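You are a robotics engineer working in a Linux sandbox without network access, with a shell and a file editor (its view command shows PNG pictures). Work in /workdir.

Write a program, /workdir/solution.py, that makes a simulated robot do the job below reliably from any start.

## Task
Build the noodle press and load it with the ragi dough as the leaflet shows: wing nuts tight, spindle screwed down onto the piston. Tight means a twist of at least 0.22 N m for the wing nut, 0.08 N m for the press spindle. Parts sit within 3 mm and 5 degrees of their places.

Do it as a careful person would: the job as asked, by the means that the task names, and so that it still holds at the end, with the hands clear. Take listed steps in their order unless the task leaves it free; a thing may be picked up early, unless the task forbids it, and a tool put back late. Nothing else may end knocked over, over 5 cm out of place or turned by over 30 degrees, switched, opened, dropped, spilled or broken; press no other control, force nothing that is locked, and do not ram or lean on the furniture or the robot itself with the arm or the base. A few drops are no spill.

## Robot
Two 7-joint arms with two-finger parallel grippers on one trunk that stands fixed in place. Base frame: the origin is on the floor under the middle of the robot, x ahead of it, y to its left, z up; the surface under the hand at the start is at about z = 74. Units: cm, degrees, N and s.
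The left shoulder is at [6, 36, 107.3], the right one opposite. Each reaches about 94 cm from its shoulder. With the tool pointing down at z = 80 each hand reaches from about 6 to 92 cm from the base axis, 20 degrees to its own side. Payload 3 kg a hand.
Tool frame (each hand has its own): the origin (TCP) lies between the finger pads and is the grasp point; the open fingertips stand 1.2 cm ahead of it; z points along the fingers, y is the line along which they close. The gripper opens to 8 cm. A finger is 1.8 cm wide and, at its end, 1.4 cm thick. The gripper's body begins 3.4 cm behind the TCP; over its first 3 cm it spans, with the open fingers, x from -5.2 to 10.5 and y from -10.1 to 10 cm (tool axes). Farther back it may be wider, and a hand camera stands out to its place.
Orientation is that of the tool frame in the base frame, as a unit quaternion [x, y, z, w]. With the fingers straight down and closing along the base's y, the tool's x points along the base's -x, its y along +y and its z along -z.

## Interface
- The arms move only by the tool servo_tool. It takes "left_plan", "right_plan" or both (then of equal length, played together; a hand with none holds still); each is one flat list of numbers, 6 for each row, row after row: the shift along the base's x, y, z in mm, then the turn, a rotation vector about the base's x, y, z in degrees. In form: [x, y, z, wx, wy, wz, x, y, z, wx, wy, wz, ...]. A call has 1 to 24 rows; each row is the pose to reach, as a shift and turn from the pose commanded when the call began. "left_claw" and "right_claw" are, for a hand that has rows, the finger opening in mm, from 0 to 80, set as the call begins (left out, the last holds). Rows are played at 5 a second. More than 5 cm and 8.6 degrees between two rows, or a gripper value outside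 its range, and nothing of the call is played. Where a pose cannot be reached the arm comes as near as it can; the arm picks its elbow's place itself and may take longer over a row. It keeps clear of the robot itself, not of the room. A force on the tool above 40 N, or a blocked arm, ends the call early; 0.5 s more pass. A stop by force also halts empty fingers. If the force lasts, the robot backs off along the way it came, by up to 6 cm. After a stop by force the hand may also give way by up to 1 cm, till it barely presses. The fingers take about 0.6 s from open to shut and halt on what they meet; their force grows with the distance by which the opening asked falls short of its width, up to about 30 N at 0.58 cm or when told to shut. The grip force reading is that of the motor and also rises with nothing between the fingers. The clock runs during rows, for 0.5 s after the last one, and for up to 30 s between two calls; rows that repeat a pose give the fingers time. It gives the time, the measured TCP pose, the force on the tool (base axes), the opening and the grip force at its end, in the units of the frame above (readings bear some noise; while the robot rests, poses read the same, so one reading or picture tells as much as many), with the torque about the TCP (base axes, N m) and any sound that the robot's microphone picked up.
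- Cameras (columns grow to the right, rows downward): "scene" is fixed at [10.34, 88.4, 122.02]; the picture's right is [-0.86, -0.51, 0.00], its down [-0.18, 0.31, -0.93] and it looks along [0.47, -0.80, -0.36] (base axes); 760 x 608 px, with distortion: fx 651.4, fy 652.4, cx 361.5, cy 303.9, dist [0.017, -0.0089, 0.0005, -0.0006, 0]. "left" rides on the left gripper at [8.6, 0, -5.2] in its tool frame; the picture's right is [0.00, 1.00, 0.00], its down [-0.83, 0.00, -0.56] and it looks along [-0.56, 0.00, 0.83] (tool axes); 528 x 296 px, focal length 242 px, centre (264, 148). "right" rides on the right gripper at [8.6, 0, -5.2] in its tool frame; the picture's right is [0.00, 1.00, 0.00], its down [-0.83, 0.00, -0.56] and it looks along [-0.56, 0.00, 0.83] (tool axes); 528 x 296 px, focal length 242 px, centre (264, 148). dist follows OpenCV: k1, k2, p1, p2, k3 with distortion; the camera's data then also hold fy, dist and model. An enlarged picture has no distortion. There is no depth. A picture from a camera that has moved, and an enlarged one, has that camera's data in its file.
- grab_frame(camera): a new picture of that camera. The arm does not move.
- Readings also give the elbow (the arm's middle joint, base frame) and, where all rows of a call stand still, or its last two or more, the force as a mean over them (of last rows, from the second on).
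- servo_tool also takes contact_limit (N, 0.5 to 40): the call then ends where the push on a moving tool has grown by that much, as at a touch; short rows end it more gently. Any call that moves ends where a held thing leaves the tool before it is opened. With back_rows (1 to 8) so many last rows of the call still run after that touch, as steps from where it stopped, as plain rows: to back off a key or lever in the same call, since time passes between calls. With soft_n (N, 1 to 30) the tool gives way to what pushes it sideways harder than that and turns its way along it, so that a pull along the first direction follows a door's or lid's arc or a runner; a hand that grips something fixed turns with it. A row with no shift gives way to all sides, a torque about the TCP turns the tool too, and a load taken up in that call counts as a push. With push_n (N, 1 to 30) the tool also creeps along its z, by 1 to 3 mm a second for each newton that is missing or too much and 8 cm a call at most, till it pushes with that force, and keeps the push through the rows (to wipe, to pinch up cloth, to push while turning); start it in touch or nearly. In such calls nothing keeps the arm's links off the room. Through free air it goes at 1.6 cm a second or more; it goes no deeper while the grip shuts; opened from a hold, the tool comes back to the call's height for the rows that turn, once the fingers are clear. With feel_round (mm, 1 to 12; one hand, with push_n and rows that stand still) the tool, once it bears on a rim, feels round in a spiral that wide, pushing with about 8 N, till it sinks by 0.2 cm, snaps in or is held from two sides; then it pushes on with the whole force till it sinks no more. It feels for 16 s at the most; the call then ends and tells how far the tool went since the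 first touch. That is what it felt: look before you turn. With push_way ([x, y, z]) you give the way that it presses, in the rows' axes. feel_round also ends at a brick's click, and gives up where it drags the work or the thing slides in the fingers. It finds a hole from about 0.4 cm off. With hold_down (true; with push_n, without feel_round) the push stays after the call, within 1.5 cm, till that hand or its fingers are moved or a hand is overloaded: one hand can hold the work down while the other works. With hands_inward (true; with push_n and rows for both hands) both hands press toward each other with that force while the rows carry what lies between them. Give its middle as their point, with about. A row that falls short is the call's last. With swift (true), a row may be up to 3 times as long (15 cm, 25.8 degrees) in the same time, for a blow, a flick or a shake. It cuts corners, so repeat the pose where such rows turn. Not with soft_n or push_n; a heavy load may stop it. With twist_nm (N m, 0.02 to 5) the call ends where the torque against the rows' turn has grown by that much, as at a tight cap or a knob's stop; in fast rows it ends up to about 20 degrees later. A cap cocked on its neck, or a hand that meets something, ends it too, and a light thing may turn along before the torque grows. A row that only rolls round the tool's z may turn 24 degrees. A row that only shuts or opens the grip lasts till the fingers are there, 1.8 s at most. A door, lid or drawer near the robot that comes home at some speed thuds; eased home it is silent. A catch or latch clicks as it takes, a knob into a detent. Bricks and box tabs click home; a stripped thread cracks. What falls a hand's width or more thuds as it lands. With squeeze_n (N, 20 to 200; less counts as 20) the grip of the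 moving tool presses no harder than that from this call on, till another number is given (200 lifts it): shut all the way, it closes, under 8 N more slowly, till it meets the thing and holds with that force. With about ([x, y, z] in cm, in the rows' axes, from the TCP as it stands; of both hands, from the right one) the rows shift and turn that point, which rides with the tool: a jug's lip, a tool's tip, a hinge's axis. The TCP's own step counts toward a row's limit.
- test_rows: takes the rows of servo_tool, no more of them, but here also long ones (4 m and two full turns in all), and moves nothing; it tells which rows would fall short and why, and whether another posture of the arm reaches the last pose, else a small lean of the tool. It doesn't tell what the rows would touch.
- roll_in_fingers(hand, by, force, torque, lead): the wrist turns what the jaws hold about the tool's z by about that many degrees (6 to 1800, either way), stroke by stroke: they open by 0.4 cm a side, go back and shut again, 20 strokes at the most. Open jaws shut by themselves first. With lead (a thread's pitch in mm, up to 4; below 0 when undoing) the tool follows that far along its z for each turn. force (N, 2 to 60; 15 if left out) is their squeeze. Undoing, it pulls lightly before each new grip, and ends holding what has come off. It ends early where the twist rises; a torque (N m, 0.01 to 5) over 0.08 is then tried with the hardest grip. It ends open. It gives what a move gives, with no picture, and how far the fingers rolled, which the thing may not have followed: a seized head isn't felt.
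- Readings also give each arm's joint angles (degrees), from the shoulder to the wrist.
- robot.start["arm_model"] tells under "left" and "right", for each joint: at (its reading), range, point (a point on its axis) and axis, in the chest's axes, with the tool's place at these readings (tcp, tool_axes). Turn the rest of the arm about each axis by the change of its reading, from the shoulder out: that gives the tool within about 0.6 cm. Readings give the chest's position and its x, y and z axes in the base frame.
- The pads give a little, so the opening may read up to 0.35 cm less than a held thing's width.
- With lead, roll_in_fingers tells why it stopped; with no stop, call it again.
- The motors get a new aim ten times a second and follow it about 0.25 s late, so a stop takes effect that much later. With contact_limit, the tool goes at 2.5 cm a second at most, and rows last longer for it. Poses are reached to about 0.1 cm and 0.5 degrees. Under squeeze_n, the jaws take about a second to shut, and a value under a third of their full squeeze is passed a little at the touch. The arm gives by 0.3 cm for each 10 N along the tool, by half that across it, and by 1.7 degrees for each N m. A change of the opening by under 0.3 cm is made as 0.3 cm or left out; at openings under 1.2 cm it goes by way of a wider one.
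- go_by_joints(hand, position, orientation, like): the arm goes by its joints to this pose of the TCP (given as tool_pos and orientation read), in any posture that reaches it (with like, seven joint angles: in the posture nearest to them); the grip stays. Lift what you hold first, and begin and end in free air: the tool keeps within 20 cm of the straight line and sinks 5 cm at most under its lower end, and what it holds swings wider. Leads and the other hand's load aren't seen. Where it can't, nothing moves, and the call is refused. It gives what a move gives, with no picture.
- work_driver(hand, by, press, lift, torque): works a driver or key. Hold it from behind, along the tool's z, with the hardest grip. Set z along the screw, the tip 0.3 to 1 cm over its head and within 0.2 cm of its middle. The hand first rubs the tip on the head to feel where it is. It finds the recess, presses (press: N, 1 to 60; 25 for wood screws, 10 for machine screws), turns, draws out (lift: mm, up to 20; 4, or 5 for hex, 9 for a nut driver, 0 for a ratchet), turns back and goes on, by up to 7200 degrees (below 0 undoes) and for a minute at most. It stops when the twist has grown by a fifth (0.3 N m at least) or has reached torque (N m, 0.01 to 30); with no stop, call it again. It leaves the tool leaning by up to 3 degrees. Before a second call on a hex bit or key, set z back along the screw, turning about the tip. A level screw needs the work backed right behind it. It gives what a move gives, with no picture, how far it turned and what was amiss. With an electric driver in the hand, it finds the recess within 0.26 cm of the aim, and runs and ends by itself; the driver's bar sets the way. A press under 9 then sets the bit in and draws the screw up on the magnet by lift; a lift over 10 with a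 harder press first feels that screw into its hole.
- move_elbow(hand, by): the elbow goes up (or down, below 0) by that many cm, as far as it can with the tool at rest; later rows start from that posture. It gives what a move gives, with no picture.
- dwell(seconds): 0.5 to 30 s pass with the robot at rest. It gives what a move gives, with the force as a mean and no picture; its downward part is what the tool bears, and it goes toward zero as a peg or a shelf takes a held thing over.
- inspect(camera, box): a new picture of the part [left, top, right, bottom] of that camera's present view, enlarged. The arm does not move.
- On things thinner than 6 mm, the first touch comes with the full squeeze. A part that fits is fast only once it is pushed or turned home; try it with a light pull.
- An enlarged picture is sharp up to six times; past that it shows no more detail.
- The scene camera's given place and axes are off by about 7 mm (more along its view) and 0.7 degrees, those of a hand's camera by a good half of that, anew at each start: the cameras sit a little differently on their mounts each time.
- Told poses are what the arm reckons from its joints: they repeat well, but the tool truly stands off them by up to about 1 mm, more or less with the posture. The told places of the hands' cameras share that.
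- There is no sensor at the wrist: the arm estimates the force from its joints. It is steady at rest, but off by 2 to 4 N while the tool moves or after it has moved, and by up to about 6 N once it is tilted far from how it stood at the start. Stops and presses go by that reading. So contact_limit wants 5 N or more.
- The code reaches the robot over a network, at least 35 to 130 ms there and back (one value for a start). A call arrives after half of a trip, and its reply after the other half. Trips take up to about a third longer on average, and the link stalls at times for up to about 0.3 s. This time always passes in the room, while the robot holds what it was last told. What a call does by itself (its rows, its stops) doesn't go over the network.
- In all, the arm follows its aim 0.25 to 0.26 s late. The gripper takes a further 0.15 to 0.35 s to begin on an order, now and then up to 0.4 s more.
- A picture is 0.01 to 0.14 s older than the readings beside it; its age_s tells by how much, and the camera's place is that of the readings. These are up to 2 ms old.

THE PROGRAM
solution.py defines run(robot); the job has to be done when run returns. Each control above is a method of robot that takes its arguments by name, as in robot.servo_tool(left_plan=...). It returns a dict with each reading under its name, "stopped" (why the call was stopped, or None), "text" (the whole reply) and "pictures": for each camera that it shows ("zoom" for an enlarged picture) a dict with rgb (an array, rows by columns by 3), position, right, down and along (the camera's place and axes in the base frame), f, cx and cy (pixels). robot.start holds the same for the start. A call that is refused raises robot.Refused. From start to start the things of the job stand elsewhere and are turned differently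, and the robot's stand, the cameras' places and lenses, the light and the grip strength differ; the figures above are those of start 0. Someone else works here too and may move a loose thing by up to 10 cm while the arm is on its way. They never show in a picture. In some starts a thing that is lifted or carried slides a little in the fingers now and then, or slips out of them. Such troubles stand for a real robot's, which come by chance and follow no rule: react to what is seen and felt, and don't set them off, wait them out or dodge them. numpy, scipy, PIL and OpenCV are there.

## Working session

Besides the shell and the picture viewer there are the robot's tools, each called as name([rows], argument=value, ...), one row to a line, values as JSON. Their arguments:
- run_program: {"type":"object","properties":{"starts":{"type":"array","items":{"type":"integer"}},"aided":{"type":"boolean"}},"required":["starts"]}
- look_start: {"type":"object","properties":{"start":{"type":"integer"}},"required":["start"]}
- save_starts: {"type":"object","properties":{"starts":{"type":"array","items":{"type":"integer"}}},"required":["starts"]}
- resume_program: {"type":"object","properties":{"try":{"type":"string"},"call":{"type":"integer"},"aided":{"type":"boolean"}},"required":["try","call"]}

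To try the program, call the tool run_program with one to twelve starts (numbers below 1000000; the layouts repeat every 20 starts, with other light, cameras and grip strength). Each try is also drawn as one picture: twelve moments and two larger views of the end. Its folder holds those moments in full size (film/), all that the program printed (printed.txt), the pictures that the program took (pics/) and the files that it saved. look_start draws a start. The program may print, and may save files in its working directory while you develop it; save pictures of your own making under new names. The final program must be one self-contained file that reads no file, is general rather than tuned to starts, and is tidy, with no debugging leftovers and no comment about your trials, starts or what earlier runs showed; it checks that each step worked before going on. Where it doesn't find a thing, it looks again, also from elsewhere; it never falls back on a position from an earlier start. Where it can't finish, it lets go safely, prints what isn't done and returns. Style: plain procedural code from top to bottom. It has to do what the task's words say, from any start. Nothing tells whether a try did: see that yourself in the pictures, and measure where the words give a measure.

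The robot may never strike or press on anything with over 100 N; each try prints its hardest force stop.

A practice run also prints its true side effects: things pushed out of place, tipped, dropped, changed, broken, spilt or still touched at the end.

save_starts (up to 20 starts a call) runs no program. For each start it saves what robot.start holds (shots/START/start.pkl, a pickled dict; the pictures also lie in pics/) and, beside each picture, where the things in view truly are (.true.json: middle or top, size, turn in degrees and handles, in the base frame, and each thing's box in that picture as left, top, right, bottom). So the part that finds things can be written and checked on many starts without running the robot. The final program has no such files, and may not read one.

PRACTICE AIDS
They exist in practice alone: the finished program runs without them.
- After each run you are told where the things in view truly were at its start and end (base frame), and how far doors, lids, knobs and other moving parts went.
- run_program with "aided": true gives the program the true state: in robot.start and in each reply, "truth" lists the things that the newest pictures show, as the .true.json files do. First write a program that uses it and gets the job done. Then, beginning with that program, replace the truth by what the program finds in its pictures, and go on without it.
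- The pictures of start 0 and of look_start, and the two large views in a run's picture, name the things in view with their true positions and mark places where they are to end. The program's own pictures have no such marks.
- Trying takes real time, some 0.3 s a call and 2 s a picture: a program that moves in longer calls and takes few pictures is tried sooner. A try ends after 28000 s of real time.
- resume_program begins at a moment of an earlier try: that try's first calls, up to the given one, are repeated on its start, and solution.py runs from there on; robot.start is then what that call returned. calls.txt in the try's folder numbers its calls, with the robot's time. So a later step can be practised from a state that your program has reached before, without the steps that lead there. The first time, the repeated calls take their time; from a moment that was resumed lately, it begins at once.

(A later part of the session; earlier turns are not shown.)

```bash
cd /workdir && awk -F'[][ ]' '$2>=300 && $2<=345' runs/047_start21/trace.txt | cut -c1-170 | head -30
```

```text
[302 445] seated die  -0.04   0.01  -0.04 rv [-0.   -0.11 -0.1 ] 0.93
[302 445] saved s06 at call 302
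[302 445] ===== 7 dough
[311 461] sight dough  -0.02  -0.10  -0.03 rv [-0.01 -0.01  3.27] 0.95
[313 464] sight dough   0.03   0.03  -0.05 rv [-0.01  0.    3.55] 1.00
[317 470] STOP stopped in row 3 (left hand): the held thing left the tool; the commanded pose is now the measured o
[321 475] pinch 3.5599999999999996 3.56 [1.3, 1.2, 0.6, 1.1]
[321 475] gripped p [ 43.32 -10.35  77.2 ] rv [ -0.12  -0.24 -46.92] F [0.6, 0.1, 0.3] Tz 0.0 gap 3.56 1.1
[322 475] held dough  -0.02   0.07   0.08 rv [-0.07 -0.04 -0.01] 0.95 gap 3.56 TRUE err [0.07 0.01 0.01] in tool [0.06 0.02 1.3 ] tilt 0/0.1
[324 476] held dough  -0.02   0.02   0.04 rv [ 0.   -0.04 -0.  ] 1.00 gap 3.56 TRUE err [ 0.06  0.01 -0.03] in tool [0.03 0.05 1.29] tilt 0/0.2
[324 476] way 5 5 14 14 15 15 21 21 21 21 21 21 21
[327 482] held dough  -0.01  -0.01   0.03 rv [ 0.04 -0.01  0.  ] 0.96 gap 3.56 TRUE err [ 0.06  0.06 -0.1 ] in tool [0.02 0.08 1.25] tilt 0/0.1
[329 482] press   0.03  -0.12  -0.05 rv [-0.02  0.01  0.08] 0.90
[330 483] err [-0.03 -0.04  0.38] [ 0.01  0.08 -0.05]
[332 487] down 0.02 p [58.33  9.48 88.26] rv [ -0.12   0.   -30.27] F [0.9, 0.4, 0.3] Tz 0.01 gap 3.56 1.5
[333 487] centre dough part [0. 0. 0.] barrel [-0.05  0.11  0.  ] 0.90 offset [-0.07  0.1 ]
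[334 488]    left [-0.07  0.1 ]
[335 489]    left [ 0.01 -0.03]
[338 493] seated dough  -0.04   0.09  -0.15 rv [-0.17  0.03 -0.24] 0.88
[338 493] saved s07 at call 338
[338 493] ===== 8 piston
[345 500] sight piston   0.04  -0.12  -0.10 rv [-0.02  0.07  0.44] 0.99
```

```bash
cd /workdir && awk -F'[][ ]' '$2>=680 && $2<=1060' runs/047_start27/trace.txt | cut -c1-190 | grep -v "spot find\|stroke\|tighten" | head -120
```

```text
[684 958] sight wing nut  -0.05  -0.02   0.08 rv [ 0.09 -0.54  1.26] 0.93
[686 960] sight wing nut   0.00   0.00   0.04 rv [ 0.38 -1.12  1.15] 0.90
[688 964] gripped p [48.56 12.8  75.65] rv [ 12.58 -21.33  71.27] F [-1.3, 0.9, 0.7] Tz -0.01 gap 4.05 23.5
[689 964] held wing nut   0.00   0.10   0.03 rv [-0.68 -0.41  0.68] 0.89 gap 4.05 TRUE err [-5.59 -1.23  2.42] in tool [-5.83 -1.09  3.35] tilt 90/89.2
[691 965] held wing nut   0.00  -0.04  -0.04 rv [-0.78 -0.08  0.07] 0.81 gap 4.05 TRUE err [-4.46 -1.06  5.18] in tool [-4.7  -0.94  6.07] tilt 90/89.1
[691 965] way 5 5 5 5 5 5 5 5 5 5 5 5 5 5 5
[694 970] held wing nut   0.01  -0.02   0.04 rv [ 0.74  0.78 -0.09] 0.94 gap 4.05 TRUE err [ -4.6  -10.19  -0.99] in tool [ -4.82 -10.1   -0.05] tilt 90/9.8
[696 974] STOP stopped in row 7 (right hand): the force on the tool changed by as much as was asked; the commanded 
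[696 974] put 0.08 p [46.16  9.96 76.02] rv [-63.8   28.49 120.04] F [1.2, -0.6, 0.7] Tz -0.11 gap 4.05 23.9
[707 993] sight wing nut   0.86  -0.43   0.00 rv [-0.  0.  1.] 0.04
[719 1009] LOOKED wing nut True near [46.4   9.57 74.  ] est [45.51 18.47 75.13] 0 [([51.7, 18.8, 74.9], 90), ([72.4, 15.7, 90.2], 0)]
[724 1015] sight wing nut  -0.12  -0.07   0.13 rv [ 0.01 -0.02 -0.54] 0.94
[726 1018] sight wing nut  -0.09   0.01   0.11 rv [-0.02 -0.02  0.78] 0.89
[728 1022] gripped p [45.53 18.48 75.68] rv [-0.11 -0.23 15.98] F [1.7, 0.0, -0.4] Tz -0.04 gap 1.67 23.8
[729 1022] held wing nut   0.00   0.13   0.02 rv [ 0.41 -0.49 -0.44] 0.88 gap 1.67 TRUE err [-6.05 -1.45  0.24] in tool [-6.02 -1.39  0.81] tilt 90/0.7
[731 1023] held wing nut   0.00  -0.02   0.01 rv [-0.3  -0.14 -0.35] 0.93 gap 1.67 TRUE err [-6.06 -1.42  3.18] in tool [-6.03 -1.38  3.76] tilt 90/0.7
[731 1023] way 5 5 5 7 15 15 19 19 19 20 20
[734 1028] held wing nut   0.00  -0.05  -0.03 rv [ 0.53  0.2  -0.34] 0.92 gap 1.67 TRUE err [  0.14 -11.7    2.48] in tool [  0.18 -11.71   3.03] tilt 0/0.8
[736 1028] press   0.01   0.07   0.00 rv [ 0.01  0.   -0.09] 0.90
[737 1029] err [-0.01  0.08  0.48] [ 0.   -0.15  0.34]
[738 1031] STOP stopped in row 8 (left hand): the force on the tool changed by as much as was asked; the commanded p
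[739 1032] touch -0.06 p [62.3  21.69 91.54] rv [ 0.12  0.36 60.  ] F [-2.6, -1.0, 4.5] Tz -0.02 gap 1.64 24.1
[741 1037] turned -0.11 p [62.3  21.46 91.49] rv [ -0.48   0.36 -60.26] F [1.6, -6.9, 1.7] Tz -0.05 gap 1.64 24.2
[742 1041] turned -0.12 p [62.09 21.6  91.48] rv [  1.08  -0.18 179.65] F [-4.2, -4.3, 2.6] Tz 0.08 gap 1.64 23.8
[743 1042] pull 0.01 p [62.09 21.6  91.49] rv [  1.44   0.   179.65] F [0.1, -5.6, -8.1] Tz 0.07 gap 1.64 23.8
[816 1169] STOP stopped in row 8 (left hand): the torque grew by the amount asked; the commanded pose is now the mea
[838 1190] seated wing nut   0.01  -0.08   0.08 rv [0.02 0.54 0.54] 0.84
[838 1190] saved s14 at call 838
[838 1190] ===== 15 wing nut
[838 1190] relay wing nut left cost 1.43 lean 90 tool 13>14 width 4.1 [51.95 18.62 75.53] [50.64 27.39 75.49]
[843 1195] sight wing nut  -0.07   0.04   0.02 rv [0.72 0.21 0.36] 0.96
[845 1198] sight wing nut   0.01   0.05  -0.05 rv [-0.28 -0.04  0.3 ] 0.92
[847 1202] gripped p [51.97 18.5  75.53] rv [ -4.35 -12.23 -42.68] F [0.6, -1.8, -1.6] Tz 0.03 gap 4.07 24.2
[848 1202] held wing nut   0.01   0.07  -0.01 rv [-0.52 -0.77 -0.06] 0.92 gap 4.07 TRUE err [0.05 0.02 0.01] in tool [0.6  0.11 0.51] tilt 90/89.8
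[850 1203] held wing nut   0.01  -0.00  -0.00 rv [-0.62  0.05 -0.43] 0.95 gap 4.07 TRUE err [ 0.01 -0.01  0.01] in tool [0.56 0.07 0.51] tilt 90/89.7
[850 1203] way 5 12 16 16 16 16 16 16 16 16 16 16 16 16 15 12 9 6
[854 1211] held wing nut   0.01  -0.12   0.05 rv [ 0.23  0.11 -0.44] 0.87 gap 4.07 TRUE err [ 0.13 -0.03  0.03] in tool [ 0.68 -0.08  0.59] tilt 89/89.4
[856 1214] STOP stopped in row 6 (left hand): the force on the tool changed by as much as was asked; the commanded p
[856 1214] put -0.04 p [50.68 27.32 75.51] rv [ -19.29   -2.97 -161.92] F [0.0, -1.4, -1.8] Tz -0.01 gap 4.07 23.7
[858 1217] relay wing nut left cost -0.44 lean 10 tool 23>56 width 4.1 [50.52 27.31 75.63] [50.88 26.9  75.93]
[862 1225] elbow [-53.8, -16.9, 72.3, 157.6, 13.2, 9.5, 26.1] [8.31, 25.9, 138.32] [ 10.48  35.14 139.68]
[864 1227] sight wing nut  -0.00   0.04  -0.05 rv [ 0.23  0.35 -1.  ] 0.97
[866 1229] sight wing nut   0.04   0.07   0.11 rv [ 0.45 -1.69  1.28] 0.91
[868 1233] gripped p [50.69 27.39 75.62] rv [  3.01 -23.63  16.79] F [-0.4, -0.6, -1.2] Tz 0.08 gap 4.07 23.9
[869 1233] held wing nut   0.00   0.04  -0.07 rv [-0.63 -0.31 -0.2 ] 0.93 gap 4.07 TRUE err [0.05 0.05 0.03] in tool [-0.13  0.09  0.84] tilt 90/89.6
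[871 1235] held wing nut   0.00  -0.01  -0.01 rv [-0.57 -0.07 -0.29] 0.89 gap 4.07 TRUE err [-0.01  0.04  0.06] in tool [-0.18  0.08  0.87] tilt 90/89.5
[871 1235] way 4 4 4 5 5 5 5 5 5 5 5 9 12 14 15 17 18 18 20 20 20
[872 1238]    > servo_tool left hand out of reach, approached as far as the arm can: row 5 (row 5: joint 6, 7 at its end (1 is at the shoulder); short by 0.2 cm and 6.0 degrees)
[873 1239]    > servo_tool left hand out of reach, approached as far as the arm can: row 1 (row 1: joint 6, 7 at its end (1 is at the shoulder); short by 0.8 cm and 6.0 degrees)
[873 1239] elbow [-130.6, -42.6, 128.7, 127.6, -106.2, -32.9, 118.2] [27.29, 21.08, 127.1] [ 24.47  32.48 134.05]
[874 1239]    > servo_tool left hand out of reach, approached as far as the arm can: row 1 (row 1: joint 6, 7 at its end (1 is at the shoulder); short by 0.2 cm and 6.0 degrees)
[876 1240] held wing nut   0.00   0.04   0.02 rv [-0.13 -0.64 -0.  ] 0.91 gap 4.07 TRUE err [ 0.09 -0.04 -0.02] in tool [-0.09  0.04  0.81] tilt 76/77.0
[876 1240] way 5 5 5 5 5 5 5 5 11 14 15 17 18 18 20 20 20
[877 1242]    > servo_tool left hand out of reach, approached as far as the arm can: row 2 (row 2: joint 6, 7 at its end (1 is at the shoulder); short by 0.2 cm and 6.0 degrees)
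[877 1242] elbow [-132.5, -42.1, 130.8, 126.2, -109.3, -32.7, 118.2] [27.6, 21.59, 127.09] [ 24.53  32.4  134.  ]
[878 1243]    > servo_tool left hand out of reach, approached as far as the arm can: row 1 (row 1: joint 6, 7 at its end (1 is at the shoulder); short by 0.2 cm and 6.0 degrees)
[880 1244] held wing nut   0.00  -0.02   0.02 rv [ 0.31 -0.12  0.2 ] 0.89 gap 4.07 TRUE err [ 0.04  0.03 -0.03] in tool [-0.14  0.08  0.82] tilt 75/76.2
[880 1244] way 5 5 5 5 5 5 5 9 11 14 15 17 18 18 20 20 20
[881 1246]    > servo_tool left hand out of reach, approached as far as the arm can: row 2 (row 2: joint 6, 7 at its end (1 is at the shoulder); short by 0.2 cm and 6.0 degrees)
[881 1246] elbow [-134.1, -42.1, 132.3, 124.6, -112.5, -33.4, 118.7] [28.02, 22.1, 127.01] [ 24.39  32.35 134.09]
[882 1246]    > servo_tool left hand out of reach, approached as far as the arm can: row 1 (row 1: joint 6, 7 at its end (1 is at the shoulder); short by 0.2 cm and 5.0 degrees)
[884 1247] held wing nut   0.00   0.01  -0.00 rv [-0.32 -0.43 -0.17] 0.89 gap 4.07 TRUE err [ 0.12  0.01 -0.02] in tool [-0.06  0.08  0.83] tilt 75/76.2
[885 1247]    > test_rows left hand would fall short: row 1 (row 1: joint 6, 7 at its end (1 is at the shoulder); short by 6.4 cm and 1.0 degrees; another posture of the arm reaches the last
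[886 1247]    > test_rows left hand would fall short: row 1, 2, 3 (row 1: joint 6, 7 at its end (1 is at the shoulder); short by 6.4 cm and 1.0 degrees; another posture of the arm reaches th
[887 1247]    > test_rows left hand would fall short: row 1, 2 (row 1: joint 6, 7 at its end (1 is at the shoulder); short by 6.4 cm and 1.0 degrees; another posture of the arm reaches the l
[888 1247]    > test_rows left hand would fall short: row 1, 2, 3 (row 1: joint 6, 7 at its end (1 is at the shoulder); short by 6.4 cm and 1.0 degrees; another posture of the arm reaches th
[889 1247]    > test_rows left hand would fall short: row 1, 2 (row 1: joint 6, 7 at its end (1 is at the shoulder); short by 6.4 cm and 1.0 degrees; another posture of the arm reaches the l
[890 1247]    > test_rows left hand would fall short: row 1, 2, 3, 4 (row 1: joint 6, 7 at its end (1 is at the shoulder); short by 6.4 cm and 1.0 degrees; another posture of the arm reaches
[891 1250] STOP stopped in row 7 (left hand): the force on the tool changed by as much as was asked; the commanded p
[893 1253]    > servo_tool left hand out of reach, approached as far as the arm can: row 3 (row 3: joint 6, 7 at its end (1 is at the shoulder); short by 0.9 cm and 1.0 degrees)
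[894 1254]    > servo_tool left hand out of reach, approached as far as the arm can: row 1 (row 1: joint 6, 7 at its end (1 is at the shoulder); short by 2.6 cm and 1.0 degrees)
[906 1271] look_for_press  -0.01   0.08  -0.00 rv [-0.24 -0.14 -5.02] 0.45
[918 1290] LOOKED wing nut True near [51.68 27.14 74.48] est [50.61 27.38 74.86] 90 [([50.6, 27.3, 74.9], 90), ([72.4, 15.7, 90.2], 0)]
[918 1290] relay wing nut right cost -0.42 lean 10 tool 23>57 width 4.1 [50.05 27.48 75.63] [50.36 27.39 75.93]
[924 1303]    > test_rows right hand would fall short: row 6, 7 (row 6: the arm is stretched; short by 0.1 cm and 51.0 degrees; another posture of the arm reaches the last pose)
[924 1303] relay wing nut right cost -0.43 lean 10 tool 23>57 width 4.1 [50.05 27.48 75.63] [48.86 21.62 75.93]
[929 1307] sight wing nut  -0.04   0.02   0.13 rv [-0.02 -0.25 -0.21] 0.97
[931 1310] sight wing nut   0.00   0.03   0.14 rv [ 0.21 -1.5   1.19] 0.80
[933 1313] gripped p [49.87 27.59 75.61] rv [ -3.58 -23.35 -11.44] F [-0.5, -0.1, 1.4] Tz -0.08 gap 4.05 23.8
[934 1313] held wing nut   0.00   0.08  -0.03 rv [-1.73  0.53  0.09] 0.86 gap 4.05 TRUE err [-0.23 -0.11  0.08] in tool [-0.5  -0.    0.99] tilt 90/90.0
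[936 1314] held wing nut   0.00  -0.01   0.04 rv [ 0.4  -0.95 -0.42] 0.89 gap 4.05 TRUE err [-0.22 -0.15  0.12] in tool [-0.5  -0.05  1.07] tilt 90/89.0
[936 1314] way 4 4 4 5 5 5 5 5 5 5 5 5 5 5 5 5 5 5 5 5 5 5 5 5 5 5 5 5
[940 1323] held wing nut   0.00  -0.09  -0.06 rv [-0.71  1.76  0.1 ] 0.91 gap 4.05 TRUE err [-0.2  -0.01  0.18] in tool [-0.44  0.01  1.07] tilt 10/8.9
[942 1326] STOP stopped in row 5 (right hand): the force on the tool changed by as much as was asked; the commanded 
[943 1328] STOP stopped in row 6 (right hand): the force on the tool changed by as much as was asked; the commanded 
[943 1328] put 0.08 p [48.89 21.63 75.97] rv [-79.21   6.87 151.71] F [0.2, 1.1, 1.3] Tz -0.09 gap 4.05 23.8
[950 1337] sight wing nut  -0.14  -0.08   0.12 rv [-0.02 -0.03  0.7 ] 0.92
[952 1340] sight wing nut  -0.12   0.01   0.10 rv [-0.02 -0.02 -0.28] 0.86
[954 1343] gripped p [49.3  21.44 75.55] rv [ 0.37 -0.12 78.88] F [1.0, 0.4, 0.5] Tz -0.05 gap 1.67 23.8
[955 1343] held wing nut   0.00   0.14   0.03 rv [-0.13 -0.62 -1.33] 0.79 gap 1.67 TRUE err [ 0.05 -0.12 -0.04] in tool [ 0.04 -0.01  0.45] tilt 0/0.7
[957 1345] held wing nut   0.00   0.05   0.04 rv [ 0.79 -1.1   0.91] 0.91 gap 1.67 TRUE err [ 0.05 -0.16  0.  ] in tool [ 0.03 -0.01  0.53] tilt 0/1.9
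[957 1345] way 15 16 16 16 16 15 12 10 7 6 10 18 19 19 19 19 20 20
[961 1353] held wing nut   0.00  -0.14  -0.01 rv [-0.97  0.5   0.  ] 0.94 gap 1.67 TRUE err [ 0.02 -0.03 -0.05] in tool [ 0.   -0.01  0.47] tilt 2/1.1
[963 1353] press   0.25   0.10  -0.01 rv [0.   0.   0.59] 0.51
[964 1354] err [-0.04 -0.    0.39] [-0.2   0.19  0.19]
[965 1357] STOP stopped in row 10 (right hand): the force on the tool changed by as much as was asked; the commanded
[966 1358] touch -0.08 p [61.93 10.35 91.49] rv [   1.11    0.32 -154.34] F [-1.9, -0.2, 6.2] Tz 0.1 gap 1.67 24.0
[968 1363] turned -0.08 p [61.93 10.31 91.49] rv [ 0.   -1.26 85.38] F [0.2, 0.1, 2.9] Tz -0.05 gap 1.67 24.2
[969 1366] turned -0.09 p [61.95 10.29 91.48] rv [  0.47  -0.93 -34.66] F [0.7, 1.4, 4.0] Tz 0.0 gap 1.67 24.2
[970 1368] pull 0.41 p [61.86 10.32 91.89] rv [  0.47  -0.81 -34.44] F [-1.2, 0.6, -1.1] Tz -0.08 gap 1.67 23.3
[970 1368] way 20 20 20 20 20 20 20 20 20 20 20 20 20 20 20 20 20 20 20 20 20 20 20 20 20 20 20 20 20 20 20 20 20 20
[974 1378] held wing nut   0.00   0.00  -0.01 rv [0.01 0.37 0.28] 0.91 gap 1.67 TRUE err [-0.04  0.01 -0.05] in tool [-0.05  0.03  0.45] tilt 1/0.4
[976 1378] press  -0.06  -0.02  -0.01 rv [0.   0.   0.52] 0.62
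[977 1379] err [-0.02 -0.02  0.42] [0.03 0.11 0.48]
[978 1382] STOP stopped in row 10 (right hand): the force on the tool changed by as much as was asked; the commanded
[979 1384] touch -0.06 p [61.9  10.24 91.49] rv [   0.79    0.16 -153.51] F [-2.6, -1.2, 8.0] Tz 0.03 gap 1.67 23.3
[981 1388] turned -0.07 p [61.92 10.2  91.48] rv [-0.25 -0.5  86.27] F [0.2, -0.1, 3.7] Tz -0.03 gap 1.67 23.8
[982 1392] turned -0.07 p [61.93 10.21 91.48] rv [  0.35  -0.81 -33.72] F [1.5, -0.5, 5.0] Tz 0.1 gap 1.67 24.2
[983 1394] pull 0.43 p [61.91 10.2  91.91] rv [  0.46  -0.7  -33.35] F [-1.4, 0.1, -0.4] Tz 0.0 gap 1.67 23.8
[983 1394] way 20 20 20 20 20 20 20 20 20 20 20 20 20 20 20 20 20 20 20 20 20 20 20 20 20 20 20 20 20 20 20 20 20 20
[987 1403] held wing nut   0.00  -0.02  -0.01 rv [-0.21 -0.03  0.01] 0.92 gap 1.67 TRUE err [ 0.03 -0.02  0.02] in tool [ 0.03 -0.02  0.51] tilt 1/0.3
[989 1403] press  -0.06   0.01  -0.02 rv [0.   0.   0.55] 0.64
[990 1405] err [-0.   -0.03  0.31] [ 0.07 -0.02  0.5 ]
[991 1407] STOP stopped in row 10 (right hand): the force on the tool changed by as much as was asked; the commanded
[992 1409] touch -0.04 p [61.93 10.23 91.49] rv [   1.1     0.63 -152.92] F [-2.4, -0.1, 7.2] Tz 0.01 gap 1.67 24.0
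[994 1413] turned -0.04 p [61.97 10.18 91.49] rv [ 0.   -0.51 86.76] F [1.4, 0.0, 3.5] Tz 0.07 gap 1.67 24.0
[995 1417] turned -0.06 p [61.95 10.16 91.47] rv [  0.7   -0.35 -33.24] F [-0.4, 1.1, 3.1] Tz -0.05 gap 1.67 24.0
[996 1419] pull 0.40 p [61.96 10.16 91.87] rv [  0.7   -0.35 -32.99] F [-0.5, 0.0, 0.7] Tz -0.05 gap 1.67 24.1
[996 1419] way 20 20 20 20 20 20 20 20 20 20 20 20 20 20 20 20 20 20 20 20 20 20 20 20 20 20 20 20 20 20 20 20 20 20
[1000 1428] held wing nut   0.00   0.00   0.05 rv [-0.13 -0.    0.57] 0.95 gap 1.67 TRUE err [0.04 0.   0.  ] in tool [0.04 0.   0.54] tilt 1/0.2
```

```bash
cd /workdir && cat src/c_fit.py
```

```text
# ---------------------------------------------------------------- fitting shapes to pictures

TINT = 1.0


def prepared(raw, hand):
    """A picture with its camera's told pose and a smoothed, logarithmic copy to look for edges in."""
    told = shift(*raw["position"])
    told[:3, :3] = Rotation.from_matrix(np.array([raw["right"], raw["down"], raw["along"]]).T).as_matrix()
    smooth = cv2.GaussianBlur(np.log(raw["rgb"].astype(np.float32) + 25), (0, 0), 1.0)
    smooth += TINT * (smooth - smooth.mean(2, keepdims=True))
    grain = float(np.median(np.linalg.norm(smooth[:, 2:] - smooth[:, :-2], axis=2))) / 2
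    return {"hand": hand, "told": told, "rgb": raw["rgb"], "smooth": smooth, "faint": max(0.008, 3 * grain),
            "f": raw["f"], "centre": np.array([raw["cx"], raw["cy"]]), "blockers": []}


def camera(picture):
    return picture["told"] @ state["mount"][picture["hand"]]


def project(picture, points):
    """The pixels and depths of points."""
    local = apply(inverse(camera(picture)), points)
    depth = np.maximum(local[..., 2:], 0.5)
    return picture["centre"] + picture["f"] * local[..., :2] / depth, depth[..., 0]


def in_frame(picture, pixels, border=3):
    height, width = picture["rgb"].shape[:2]
    return ((pixels > border) & (pixels < [width - border, height - border])).all(-1)


def sample(image, pixels):
    pixels = (pixels - 0.5).astype(np.float32)
    return cv2.remap(image, pixels[..., 0], pixels[..., 1], cv2.INTER_LINEAR, borderMode=cv2.BORDER_REPLICATE)


def hidden(form, pose, eye, points, shrink):
    """Which of the points a shape hides from the eye."""
    eye, points = apply(inverse(pose), eye), apply(inverse(pose), points)
    rays = unit(points - eye)
    offset = form["middle"] - eye
    near = np.flatnonzero(offset @ offset - (rays @ offset) ** 2 < (form["radius"] + 0.3) ** 2)
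    result = np.zeros(len(points), bool)
    for solid in form["solids"] if len(near) else ():
        planes = solid["planes"]
        start = planes[:, :3] @ eye + planes[:, 3] + shrink
        end = points[near] @ planes[:, :3].T + planes[:, 3] + shrink
        crossing = start / np.where(np.abs(start - end) < 1e-9, 1e-9, start - end)
        enters = np.where(start > 0, np.where(end > 0, 2.0, crossing), 0.0).max(1)
        leaves = np.where((start <= 0) & (end > 0), crossing, 1.0).min(1)
        result[near[enters < leaves]] = True
    return result


def outline_of(form, eye):
    """The edge points of a shape that show from an eye, given in the shape's own frame."""
    edges = form["edges"]
    toward = eye - edges[:, :3]
    first, second = (edges[:, 6:9] * toward).sum(1) > 0, (edges[:, 9:12] * toward).sum(1) > 0
    edges = edges[(first != second) | (first & second & (edges[:, 12] > 0))]
    return edges[~hidden(form, np.eye(4), eye, edges[:, :3], 0.025)]


def visible_edges(picture, form, pose, blockers=()):
    """The edge points of a shape that a picture can show, and their directions, in the base frame."""
    eye = camera(picture)[:3, 3]
    edges = outline_of(form, apply(inverse(pose), eye))
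    points, directions = apply(pose, edges[:, :3]), edges[:, 3:6] @ pose[:3, :3].T
    keep = in_frame(picture, project(picture, points)[0])
    for other, other_pose in [*picture["blockers"], *blockers]:
        if keep.any():
            keep[keep] = ~hidden(other, other_pose, eye, points[keep], 0.025)
    return points[keep], directions[keep]


def edge_normals(picture, points, directions):
    pixels, depth = project(picture, points)
    along = unit(project(picture, points + 0.01 * directions)[0] - pixels)
    return pixels, depth, along, np.c_[-along[:, 1], along[:, 0]]


def match_edges(picture, points, directions, reach):
    """Looks across each expected edge for a real one, no farther than reach.

    Gives for each point the way across the edge in space, how far the real edge lies that way,
    whether there is one, and the size of a pixel there.
    """
    pixels, depth, along, across = edge_normals(picture, points, directions)
    pixel = depth / picture["f"]
    span = max(2.5, reach / np.median(pixel))
    steps = np.arange(-span - 1, span + 1.01, 0.5)
    lines = pixels[:, None] + across[:, None] * steps[:, None]
    before, middle, after = (sample(picture["smooth"], lines + k * along[:, None]) for k in (-1.5, 0, 1.5))
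    profile = (before + middle + after) / 3
    slope = np.linalg.norm(profile[:, 2:] - profile[:, :-2], axis=2)
    drift = np.linalg.norm(after - before, axis=2)[:, 2:-2] / 3
    strength, steps = slope[:, 1:-1], steps[2:-2]
    peaks = (strength >= slope[:, 2:]) & (strength > slope[:, :-2]) & (strength > picture["faint"])
    peaks &= drift < 0.5 * strength
    merit = np.where(peaks, np.sqrt(np.minimum(strength, 0.1)) * np.exp(-(steps / span) ** 2), 0)
    best, rows = merit.argmax(1), np.arange(len(points))
    a, b, c = (slope[rows, best + k] for k in range(3))
    offset = steps[best] + np.clip(0.25 * (a - c) / np.minimum(a - 2 * b + c, -1e-9), -0.25, 0.25)
    ray = (pixels - picture["centre"]) / picture["f"]
    way = np.c_[across, -(across * ray).sum(1)] @ camera(picture)[:3, :3].T
    return way, offset * pixel, merit.max(1) > 0, pixel


def edge_equations(picture, form, pose, reach, blockers=()):
    """Weighted equations way * movement = offset for the edge points of a shape in one picture."""
    points, directions = visible_edges(picture, form, pose, blockers)
    if len(points) < 8:
        return np.zeros((0, 3)), np.zeros((0, 3)), np.zeros(0), np.zeros(0), np.zeros(0, bool)
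    way, offset, found, pixel = match_edges(picture, points, directions, reach)
    noise = 0.015 + 0.4 * pixel
    weight = found / (1 + (offset / np.maximum(0.4 * reach, noise)) ** 2) ** 2 / noise ** 2
    return points, way, offset, weight * min(1.0, 40 / len(points)), found & (np.abs(offset) < 0.04 + pixel)


def rigid_rows(points, way, frame):
    """How a small shift and turn (in degrees) of a frame moves points along their ways."""
    axes = frame[:3, :3]
    return np.c_[way @ axes, np.radians(np.cross(points - frame[:3, 3], way) @ axes)]


def moved(pose, frame, step):
    return frame @ shift(*step[:3]) @ turn(*step[3:]) @ inverse(frame) @ pose


def fit(pictures, form, guess, freedom, reach=0.4, frame=None, blockers=()):
    """Fits a shape to pictures. Gives its pose and the share of its edges that were matched.

    Freedom is how far the guess may be off along and about the axes of the frame.
    """
    frame = shift(*guess[:3, 3]) if frame is None else frame
    prior = np.diag(1 / np.square(freedom))
    total, matched = np.zeros(6), []
    for share in (1, 1, 0.6, 0.6, 0.35, 0.2, 0.1):
        pose = moved(guess, frame, total)
        normal, pull, matched = prior.copy(), -prior @ total, []
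        for picture in pictures:
            points, way, offset, weight, good = edge_equations(picture, form, pose, reach * share, blockers)
            rows = rigid_rows(points, way, frame @ shift(*total[:3]))
            normal += rows.T @ (rows * weight[:, None])
            pull += rows.T @ (offset * weight)
            matched.extend(good)
        if len(matched) < 20:
            return guess, 0.0
        total += np.linalg.solve(normal, pull)
    return moved(guess, frame, total), float(np.mean(matched))


def share_of(result):
    return result[1]


def best_shift(pictures, form, pose, shifts, step):
    """Tries a shape at these shifts of a pose. Gives the best pose and the contrast across its edges there."""
    contrast, count = np.zeros(len(shifts)), np.zeros(len(shifts))
    for picture in pictures:
        edges = outline_of(form, apply(inverse(pose), camera(picture)[:3, 3]))
        edges = edges[::1 + len(edges) // 200]
        for other, other_pose in picture["blockers"]:
            edges = edges[~hidden(other, other_pose, camera(picture)[:3, 3], apply(pose, edges[:, :3]), 0.025)]
        if len(edges) < 8:
            continue
        points = apply(pose, edges[:, :3])
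        _, depth, _, across = edge_normals(picture, points, edges[:, 3:6] @ pose[:3, :3].T)
        pixels = project(picture, points + shifts[:, None])[0]
        width = max(1.0, 0.7 * step * picture["f"] / float(np.median(depth)))
        smooth = cv2.GaussianBlur(picture["smooth"], (0, 0), 0.5 * width)
        change = np.linalg.norm(sample(smooth, pixels + width * across) - sample(smooth, pixels - width * across), axis=2)
        shown = in_frame(picture, pixels)
        contrast += (shown * change / (change + 0.1)).sum(1)
        count += shown.sum(1)
    score = contrast / (count + 0.2 * count.max() + 1)
    return shift(*shifts[score.argmax()]) @ pose, float(score.max())


def slid(pictures, form, pose, reach):
    """The pose, shifted level by up to reach to where the pictures' edges match the shape's best."""
    line = np.linspace(-reach, reach, 25)
    return best_shift(pictures, form, pose, np.array([(x, y, 0) for x in line for y in line]), reach / 12)[0]


def calibrate(hand, sightings):
    """Finds how a hand's camera sits on its mount, from (picture, fitted pose) pairs of the press base.

    Each picture may be off by a small shift of its own, as the arm's posture errs. Gives the base's pose.
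    """
    count = 12 + 3 * len(sightings)
    prior = np.diag(1 / np.square([0.6, 0.6, 0.6, 0.4, 0.4, 0.4, 2, 2, 0.1, 0.05, 0.05, 10] + [0.04] * (count - 12)))
    first = sightings[0][1]
    frame = shift(first[0, 3], first[1, 3], state["table"])
    guess = frame @ turn(z=heading(first[:3, 0]))
    matches = [edge_equations(picture, SHAPES["base"], pose, 0.05) for picture, pose in sightings]
    total = np.zeros(count)
    for _ in range(4):
        mount = shift(*total[:3]) @ turn(*total[3:6])
        normal, pull = prior.copy(), -prior @ total
        for i, ((picture, pose), (points, way, offset, weight, _)) in enumerate(zip(sightings, matches)):
            own = slice(12 + 3 * i, 15 + 3 * i)
            base = shift(*total[own]) @ moved(guess, frame, total[6:12])
            base = base @ turn(z=120 * round(rotation_vector(inverse(base) @ pose)[2] / 120))
            expected = apply(camera(picture) @ inverse(picture["told"] @ mount) @ base @ inverse(pose), points)
            rows = np.zeros((len(points), count))
            rows[:, :6] = -rigid_rows(points, way, camera(picture))
            rows[:, 6:12] = rigid_rows(points, way, frame)
            rows[:, own] = way
            normal += rows.T @ (rows * weight[:, None])
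            pull += rows.T @ ((offset - (way * (expected - points)).sum(1)) * weight)
        total += np.linalg.solve(normal, pull)
    state["mount"][hand] = shift(*total[:3]) @ turn(*total[3:6])
    return moved(guess, frame, total[6:12])
```

```bash
cd /workdir && awk -F'[][ ]' '$2>=835 && $2<=870' runs/047_start24/trace.txt | cut -c1-170; for d in runs/047_start*; do grep -B1 "tighten" $d/trace.txt | grep "stroke" | awk '{printf "%s ", $5}'; echo; done; grep -h "elbow" runs/04[17]_start*/trace.txt | cut -c1-100 | head -40
```

```text
[841 1254] sight wing nut   0.14  -0.17   0.10 rv [-0.01  0.02  0.13] 0.93
[843 1257] sight wing nut   0.12  -0.05   0.15 rv [0.03 0.02 0.61] 0.88
[845 1260] gripped p [55.46  6.18 75.61] rv [-0.24 -0.24 45.18] F [-0.8, 0.5, 0.7] Tz -0.09 gap 1.68 25.3
[846 1260] held wing nut   0.00  -0.14  -0.01 rv [ 0.21 -0.43  0.15] 0.83 gap 1.68 TRUE err [-0.01  0.12  0.01] in tool [-0.11  0.06  0.51] tilt 0/0.5
[848 1262] held wing nut   0.00  -0.03  -0.00 rv [ 0.78 -0.08 -0.01] 0.84 gap 1.68 TRUE err [0.05 0.22 0.02] in tool [-0.06  0.12  0.52] tilt 0/1.2
[848 1262] way 4 4 4 4 4 4 4 4 4 4 4 4 13 15 15 18 18 19 19 19 19 19 19 20 20
[849 1264] STOP stopped in row 8 (right hand): the held thing left the tool; the commanded pose is now the measured 
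[864 1285] spot find wing nut [34.38  8.54 74.8 ] lean 90 0.40
[864 1285] spot find wing nut [52.5   5.54 75.11] lean 0 0.37
[864 1285] spot find wing nut [34.76  4.09 74.81] lean 90 0.27
[864 1285] spot find_leaning wing nut [53.21  5.26 74.81] lean 58 0.74
[864 1285] spot find_leaning wing nut [50.59 20.47 87.37] lean 59 0.39
[864 1285] spot find_leaning wing nut [53.96 22.56 82.38] lean 84 0.29
[864 1285] LOOKED wing nut True near [48.61  6.43 74.  ] est [53.21  5.26 74.81] 58 [([53.1, 5.4, 74.7], 122), ([44.6, 30.9, 90.2], 0)]
[864 1285] relay wing nut right cost 1.40 lean 90 tool 0>32 width 4.1 [53.58  5.14 75.35] [52.46  5.   75.54]
[869 1302] sight wing nut   0.04  -0.10   0.03 rv [ 0.16  0.29 -0.85] 0.95
-0.02/-0.02 0.01/0.01 0.14/0.14 0.40/0.40 
0.06/0.06 0.04/0.04 0.09/0.09 0.27/0.27 
0.07/0.07 0.05/0.05 0.06/0.06 0.32/0.32 
0.29/0.29 0.05/0.05 0.08/0.08 0.36/0.36 
0.02/0.02 
0.05/0.05 0.19/0.19 0.12/0.12 0.34/0.34 
0.05/0.05 0.00/0.00 0.01/0.01 0.50/0.50 
0.07/0.07 0.03/0.03 0.04/0.04 0.18/0.18 
0.02/0.02 0.03/0.03 0.02/0.02 0.33/0.33 
0.14/0.14 0.26/0.26 0.09/0.09 0.31/0.31 
[855 1214] elbow [1.3, 42.0, 56.3, 100.3, -40.8, 58.5, -140.7] [30.39, -28.6, 127.7] [ 20.27 -19.92 
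[977 1408] elbow [-53.5, -12.7, 71.4, 132.8, 15.5, 51.6, 63.0] [9.68, 27.78, 138.72] [ 11.78  33.98 
[643 909] elbow [89.8, 18.3, -45.1, 124.3, -3.5, 96.9, -18.1] [11.88, 20.6, 135.5] [ 16.6   24.81 13
[885 1283] elbow [91.4, 31.4, -51.8, 140.8, 40.0, 7.5, 18.5] [11.99, -14.99, 131.6] [ 20.62 -28.16 1
[624 937] elbow [-30.7, 34.7, 51.1, 140.4, -38.5, 34.5, -116.9] [28.39, -41.8, 130.29] [ 22.33 -27.2
[258 377] elbow [-5.5, 35.2, 80.7, 139.8, 59.4, -31.3, -78.8] [26.02, -29.79, 132.28] [ 10.19 -24.54
[272 392] elbow [-28.1, 56.7, 78.6, 136.2, -52.6, 18.2, -26.4] [33.9, -41.71, 123.31] [ 12.5  -26.32
[372 558] elbow [81.1, -17.0, -50.1, 147.8, -19.8, 44.7, 16.2] [11.58, 41.1, 139.11] [  7.77  34.91 
[700 990] elbow [64.2, 4.4, -45.5, 137.2, 7.3, 39.7, 69.4] [14.9, 31.2, 138.4] [ 15.48  32.83 138.44
[869 1262] elbow [-2.2, -27.4, 48.0, 161.8, 30.6, 41.5, 34.3] [-3.4, 29.53, 137.9] [  3.67  37.98 13
[880 1280] elbow [4.6, 56.4, 51.8, 106.8, -60.0, 49.3, -76.1] [34.51, 27.19, 120.52] [ 21.55  15.35 
[973 1431] elbow [-16.3, 40.2, 57.1, 106.5, -24.7, 104.2, 17.3] [30.8, -35.99, 128.61] [ 23.24 -24.5
[123 208] elbow [-19.4, -25.0, 46.7, 159.9, 3.5, 57.0, 48.9] [0.3, 27.6, 138.32] [  4.35  36.75 139.
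[439 621] elbow [82.5, -6.3, -55.2, 138.9, -7.6, 44.4, 2.6] [12.9, 35.71, 139.21] [ 11.6   33.12 139
[834 1228] elbow [2.4, 42.2, 56.7, 100.3, -42.6, 59.2, -139.1] [30.33, -28.11, 127.71] [ 19.85 -19.5
[258 394] elbow [1.7, 23.7, 50.1, 112.0, -22.0, 54.7, 1.4] [23.3, -29.22, 134.09] [ 17.05 -23.71 135
[1038 1578] elbow [-47.7, -33.4, 77.4, 133.9, 38.2, 60.0, 47.5] [1.2, 18.8, 134.71] [  9.82  33.41 1
[121 197] elbow [-60.9, -5.3, 62.3, 142.1, 35.3, 53.3, -38.1] [12.79, 33.29, 139.11] [ 12.76  35.92 
[349 500] elbow [-60.5, -34.7, 77.8, 146.9, 47.6, 48.9, -34.1] [4.89, 17.61, 134.3] [  9.28  35.12 1
[1067 1629] elbow [-91.5, -18.4, 71.0, 155.8, 31.1, 34.5, 53.1] [14.0, 28.81, 138.09] [  9.79  37.84
[1078 1644] elbow [-50.0, -32.3, 63.1, 142.9, 33.5, 58.1, 49.6] [2.81, 20.8, 135.98] [  5.96  36.01 
[517 733] elbow [64.6, 5.5, -45.8, 136.0, 6.5, 40.4, 70.3] [15.09, 30.6, 138.2] [ 15.8   32.68 138.3
[737 1094] elbow [163.2, -12.3, -89.9, 117.3, -15.0, 64.4, -42.7] [14.8, -30.01, 138.21] [  8.93 -28
[742 1098] elbow [163.3, -17.9, -86.2, 114.9, -20.3, 68.5, -30.5] [17.21, -30.8, 137.49] [  8.64 -28
[747 1103] elbow [147.5, -21.7, -64.2, 122.8, -21.0, 68.4, 7.2] [17.0, -34.21, 138.0] [  6.79 -32.63
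[862 1225] elbow [-53.8, -16.9, 72.3, 157.6, 13.2, 9.5, 26.1] [8.31, 25.9, 138.32] [ 10.48  35.14 13
[873 1239] elbow [-130.6, -42.6, 128.7, 127.6, -106.2, -32.9, 118.2] [27.29, 21.08, 127.1] [ 24.47  
[877 1242] elbow [-132.5, -42.1, 130.8, 126.2, -109.3, -32.7, 118.2] [27.6, 21.59, 127.09] [ 24.53  
[881 1246] elbow [-134.1, -42.1, 132.3, 124.6, -112.5, -33.4, 118.7] [28.02, 22.1, 127.01] [ 24.39  
[1093 1581] elbow [-56.3, -26.3, 84.4, 129.0, 32.3, 58.6, 51.3] [5.41, 20.4, 135.99] [ 12.06  32.16 
```

```bash
cd /workdir && grep -h -B3 -A3 "above 40\|40 N" runs/047_start34/trace.txt runs/047_start22/trace.txt | cut -c1-190; grep -h "STOP" runs/047_start*/trace.txt | sed 's/.*hand): //; s/; the.*//' | sort | uniq -c
```

```text
[367 514]    left [-0.    0.06]
[368 515]    left [0.01 0.06]
[369 516]    left [-0.   -0.03]
[370 517] STOP stopped in row 1 (right hand): the force on the tool passed its limit at 40 N (the readings are from
[372 519] seated piston  -0.08  -0.00  -0.01 rv [ 0.6  -0.97 -0.43] 0.98
[372 519] saved s08 at call 372
[372 519] ===== 9 sleeve
--
[231 363] ===== 4 cradle
[238 370] sight cradle  -0.01   0.10   0.06 rv [-0.   -0.02  0.1 ] 0.90
[240 373] sight cradle  -0.07   0.02   0.07 rv [-0.05 -0.01 -0.06] 0.97
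[242 376] STOP stopped in row 1 (left hand): the force on the tool passed its limit at 40 N (the readings are from 
[243 378] gripped p [55.34 42.43 76.61] rv [ 0.    0.   -1.26] F [-0.7, 0.0, 0.7] Tz -0.23 gap 1.19 40.1
[244 378] held cradle   0.02  -0.02  -0.06 rv [ 0.06 -0.19 -1.71] 0.98 gap 1.19 TRUE err [ 0.08 -0.    0.01] in tool [-1.62 -2.79  0.81] tilt 0/0.3
[246 379] held cradle   0.01   0.01   0.05 rv [-0.06 -0.05 -0.17] 0.97 gap 1.19 TRUE err [ 0.06 -0.05  0.02] in tool [-1.64 -2.83  0.87] tilt 0/0.1
    134 the force on the tool changed by as much as was asked
      1 the force on the tool passed its limit at 40 N (the readings are from
      1 the force on the tool passed its limit at 40 N (the readings are from 
     25 the held thing left the tool
     37 the torque grew by the amount asked
```

```bash
cd /workdir && awk -F'[][ ]' '$2>=352 && $2<=372' runs/047_start34/trace.txt | cut -c1-250; sed -n 368,373p runs/047_start34/calls.txt | cut -c1-300;  grep -h "centre piston" -B1 runs/04[17]_start*/trace.txt | grep down | cut -c1-120
```

```text
[353 501] gripped p [44.75 -6.07 76.86] rv [ 0.12  0.   46.16] F [2.8, 1.6, -0.7] Tz 0.08 gap 1.55 38.1
[354 501] held piston   0.01  -0.05  -0.03 rv [-0.49  0.11  0.11] 0.94 gap 1.55 TRUE err [ 0.2   0.07 -0.04] in tool [0.2  0.02 1.26] tilt 0/0.5
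[356 502] held piston   0.01  -0.03  -0.05 rv [ 0.17 -0.13  0.28] 0.95 gap 1.55 TRUE err [ 0.07  0.07 -0.05] in tool [ 0.07 -0.02  1.2 ] tilt 0/0.5
[356 502] way 5 6 14 20 20 20 20 20 20 17
[359 507] held piston   0.00   0.02  -0.00 rv [ 0.07  0.64 -0.03] 0.94 gap 1.55 TRUE err [ 0.15  0.04 -0.01] in tool [ 0.16 -0.02  1.24] tilt 0/0.7
[361 507] press   0.13   0.08  -0.04 rv [-0.    0.   -0.26] 0.88
[362 508] err [-0.03 -0.07  0.38] [ 0.35  0.06 -0.08]
[364 512] down -0.01 p [59.39  1.39 88.23] rv [ 0.35 -0.7  29.66] F [1.1, 1.6, -4.1] Tz 0.15 gap 1.55 38.3
[365 512] centre piston part [0. 0. 0.] barrel [-0.09 -0.05 -0.04] 0.87 offset [-0.1  -0.01]
[366 513]    left [-0.01 -0.05]
[367 514]    left [-0.    0.06]
[368 515]    left [0.01 0.06]
[369 516]    left [-0.   -0.03]
[370 517] STOP stopped in row 1 (right hand): the force on the tool passed its limit at 40 N (the readings are from
[372 519] seated piston  -0.08  -0.00  -0.01 rv [ 0.6  -0.97 -0.43] 0.98
[372 519] saved s08 at call 372
[372 519] ===== 9 sleeve
368 515.1 s servo_tool
369 516.0 s servo_tool
370 517.1 s servo_tool
371 518.7 s servo_tool
372 518.7 s inspect
373 520.6 s servo_tool
[368 512] down -0.02 p [61.57  4.57 88.22] rv [ 1.16 -1.4  36.11] F [-0.5, -1.9, -0.5] Tz -0.03 gap 1.55 29.9
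[352 483] down 0.01 p [61.07  5.12 88.25] rv [ -2.55  -3.36 -30.03] F [-0.5, -1.6, -0.8] Tz -0.07 gap 1.56 25.6
[361 482] down 0.03 p [63.01 24.88 88.27] rv [ -0.46  -5.52 -15.4 ] F [0.6, -0.2, -1.5] Tz 0.19 gap 1.56 23.8
[356 480] down 0.03 p [59.23  1.35 88.27] rv [  0.93   0.46 -30.49] F [-3.7, -0.1, -2.2] Tz 0.17 gap 1.55 23.9
[398 528] down 0.00 p [53.33 19.48 88.24] rv [  0.23  -0.81 -16.57] F [-1.1, 0.8, 1.3] Tz 0.17 gap 1.54 43.7
[365 495] down 0.04 p [52.51 18.13 88.28] rv [ 1.76 -2.23 44.81] F [0.0, -0.5, -0.3] Tz 0.18 gap 1.56 29.9
[361 527] down 0.08 p [60.02 14.42 88.32] rv [ -0.69  -1.85 -26.96] F [0.2, 0.0, -0.2] Tz 0.05 gap 1.55 34.3
[354 498] down 0.01 p [48.68  8.44 88.25] rv [ 0.47 -0.59 45.43] F [-0.8, 0.2, -0.6] Tz -0.06 gap 1.54 43.9
[476 641] down 0.00 p [52.96 10.08 88.24] rv [ -0.58  -0.93 -29.8 ] F [1.9, 0.3, -2.9] Tz -0.14 gap 1.55 27.1
[523 745] down 0.05 p [46.48 19.56 88.29] rv [-0.6  -1.2  60.41] F [0.7, -1.2, -0.9] Tz 0.01 gap 1.52 45.1
[361 521] down -0.03 p [58.37  9.64 88.21] rv [  1.04  -0.12 -30.27] F [0.0, -0.8, -1.6] Tz 0.01 gap 1.55 32.3
[369 530] down -0.01 p [52.42 19.86 88.23] rv [ -2.07  -3.22 -15.41] F [-0.5, 0.2, -0.9] Tz -0.1 gap 1.55 40.4
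[354 507] down -0.01 p [46.28  8.76 88.23] rv [ 0.12 -1.06 46.31] F [-0.5, 1.2, -2.2] Tz 0.0 gap 1.56 27.0
[356 506] down 0.02 p [47.96 25.03 88.26] rv [ -1.38  -2.3  -15.17] F [-1.1, 1.9, -1.4] Tz 0.14 gap 1.56 24.7
[370 526] down -0.01 p [46.57 19.65 88.23] rv [-2.16  1.2  60.5 ] F [1.7, 0.4, -2.3] Tz 0.14 gap 1.51 45.1
[371 500] down -0.03 p [65.48 15.58 88.21] rv [  0.92   0.34 -15.63] F [1.0, -1.4, -2.9] Tz 0.07 gap 1.55 24.1
[355 484] down 0.02 p [61.09  4.73 88.26] rv [ -1.86  -3.94 -30.14] F [-0.8, 0.8, -1.1] Tz -0.03 gap 1.55 30.2
[423 550] down -0.03 p [63.01 25.11 88.21] rv [ -2.3   -3.56 -15.17] F [1.3, -0.2, -0.8] Tz -0.06 gap 1.53 37.5
[364 512] down -0.01 p [59.39  1.39 88.23] rv [ 0.35 -0.7  29.66] F [1.1, 1.6, -4.1] Tz 0.15 gap 1.55 38.3
[384 527] down 0.00 p [48.64  8.36 88.24] rv [ 1.18 -2.35 44.45] F [0.5, -3.2, -1.7] Tz 0.17 gap 1.56 27.6
```

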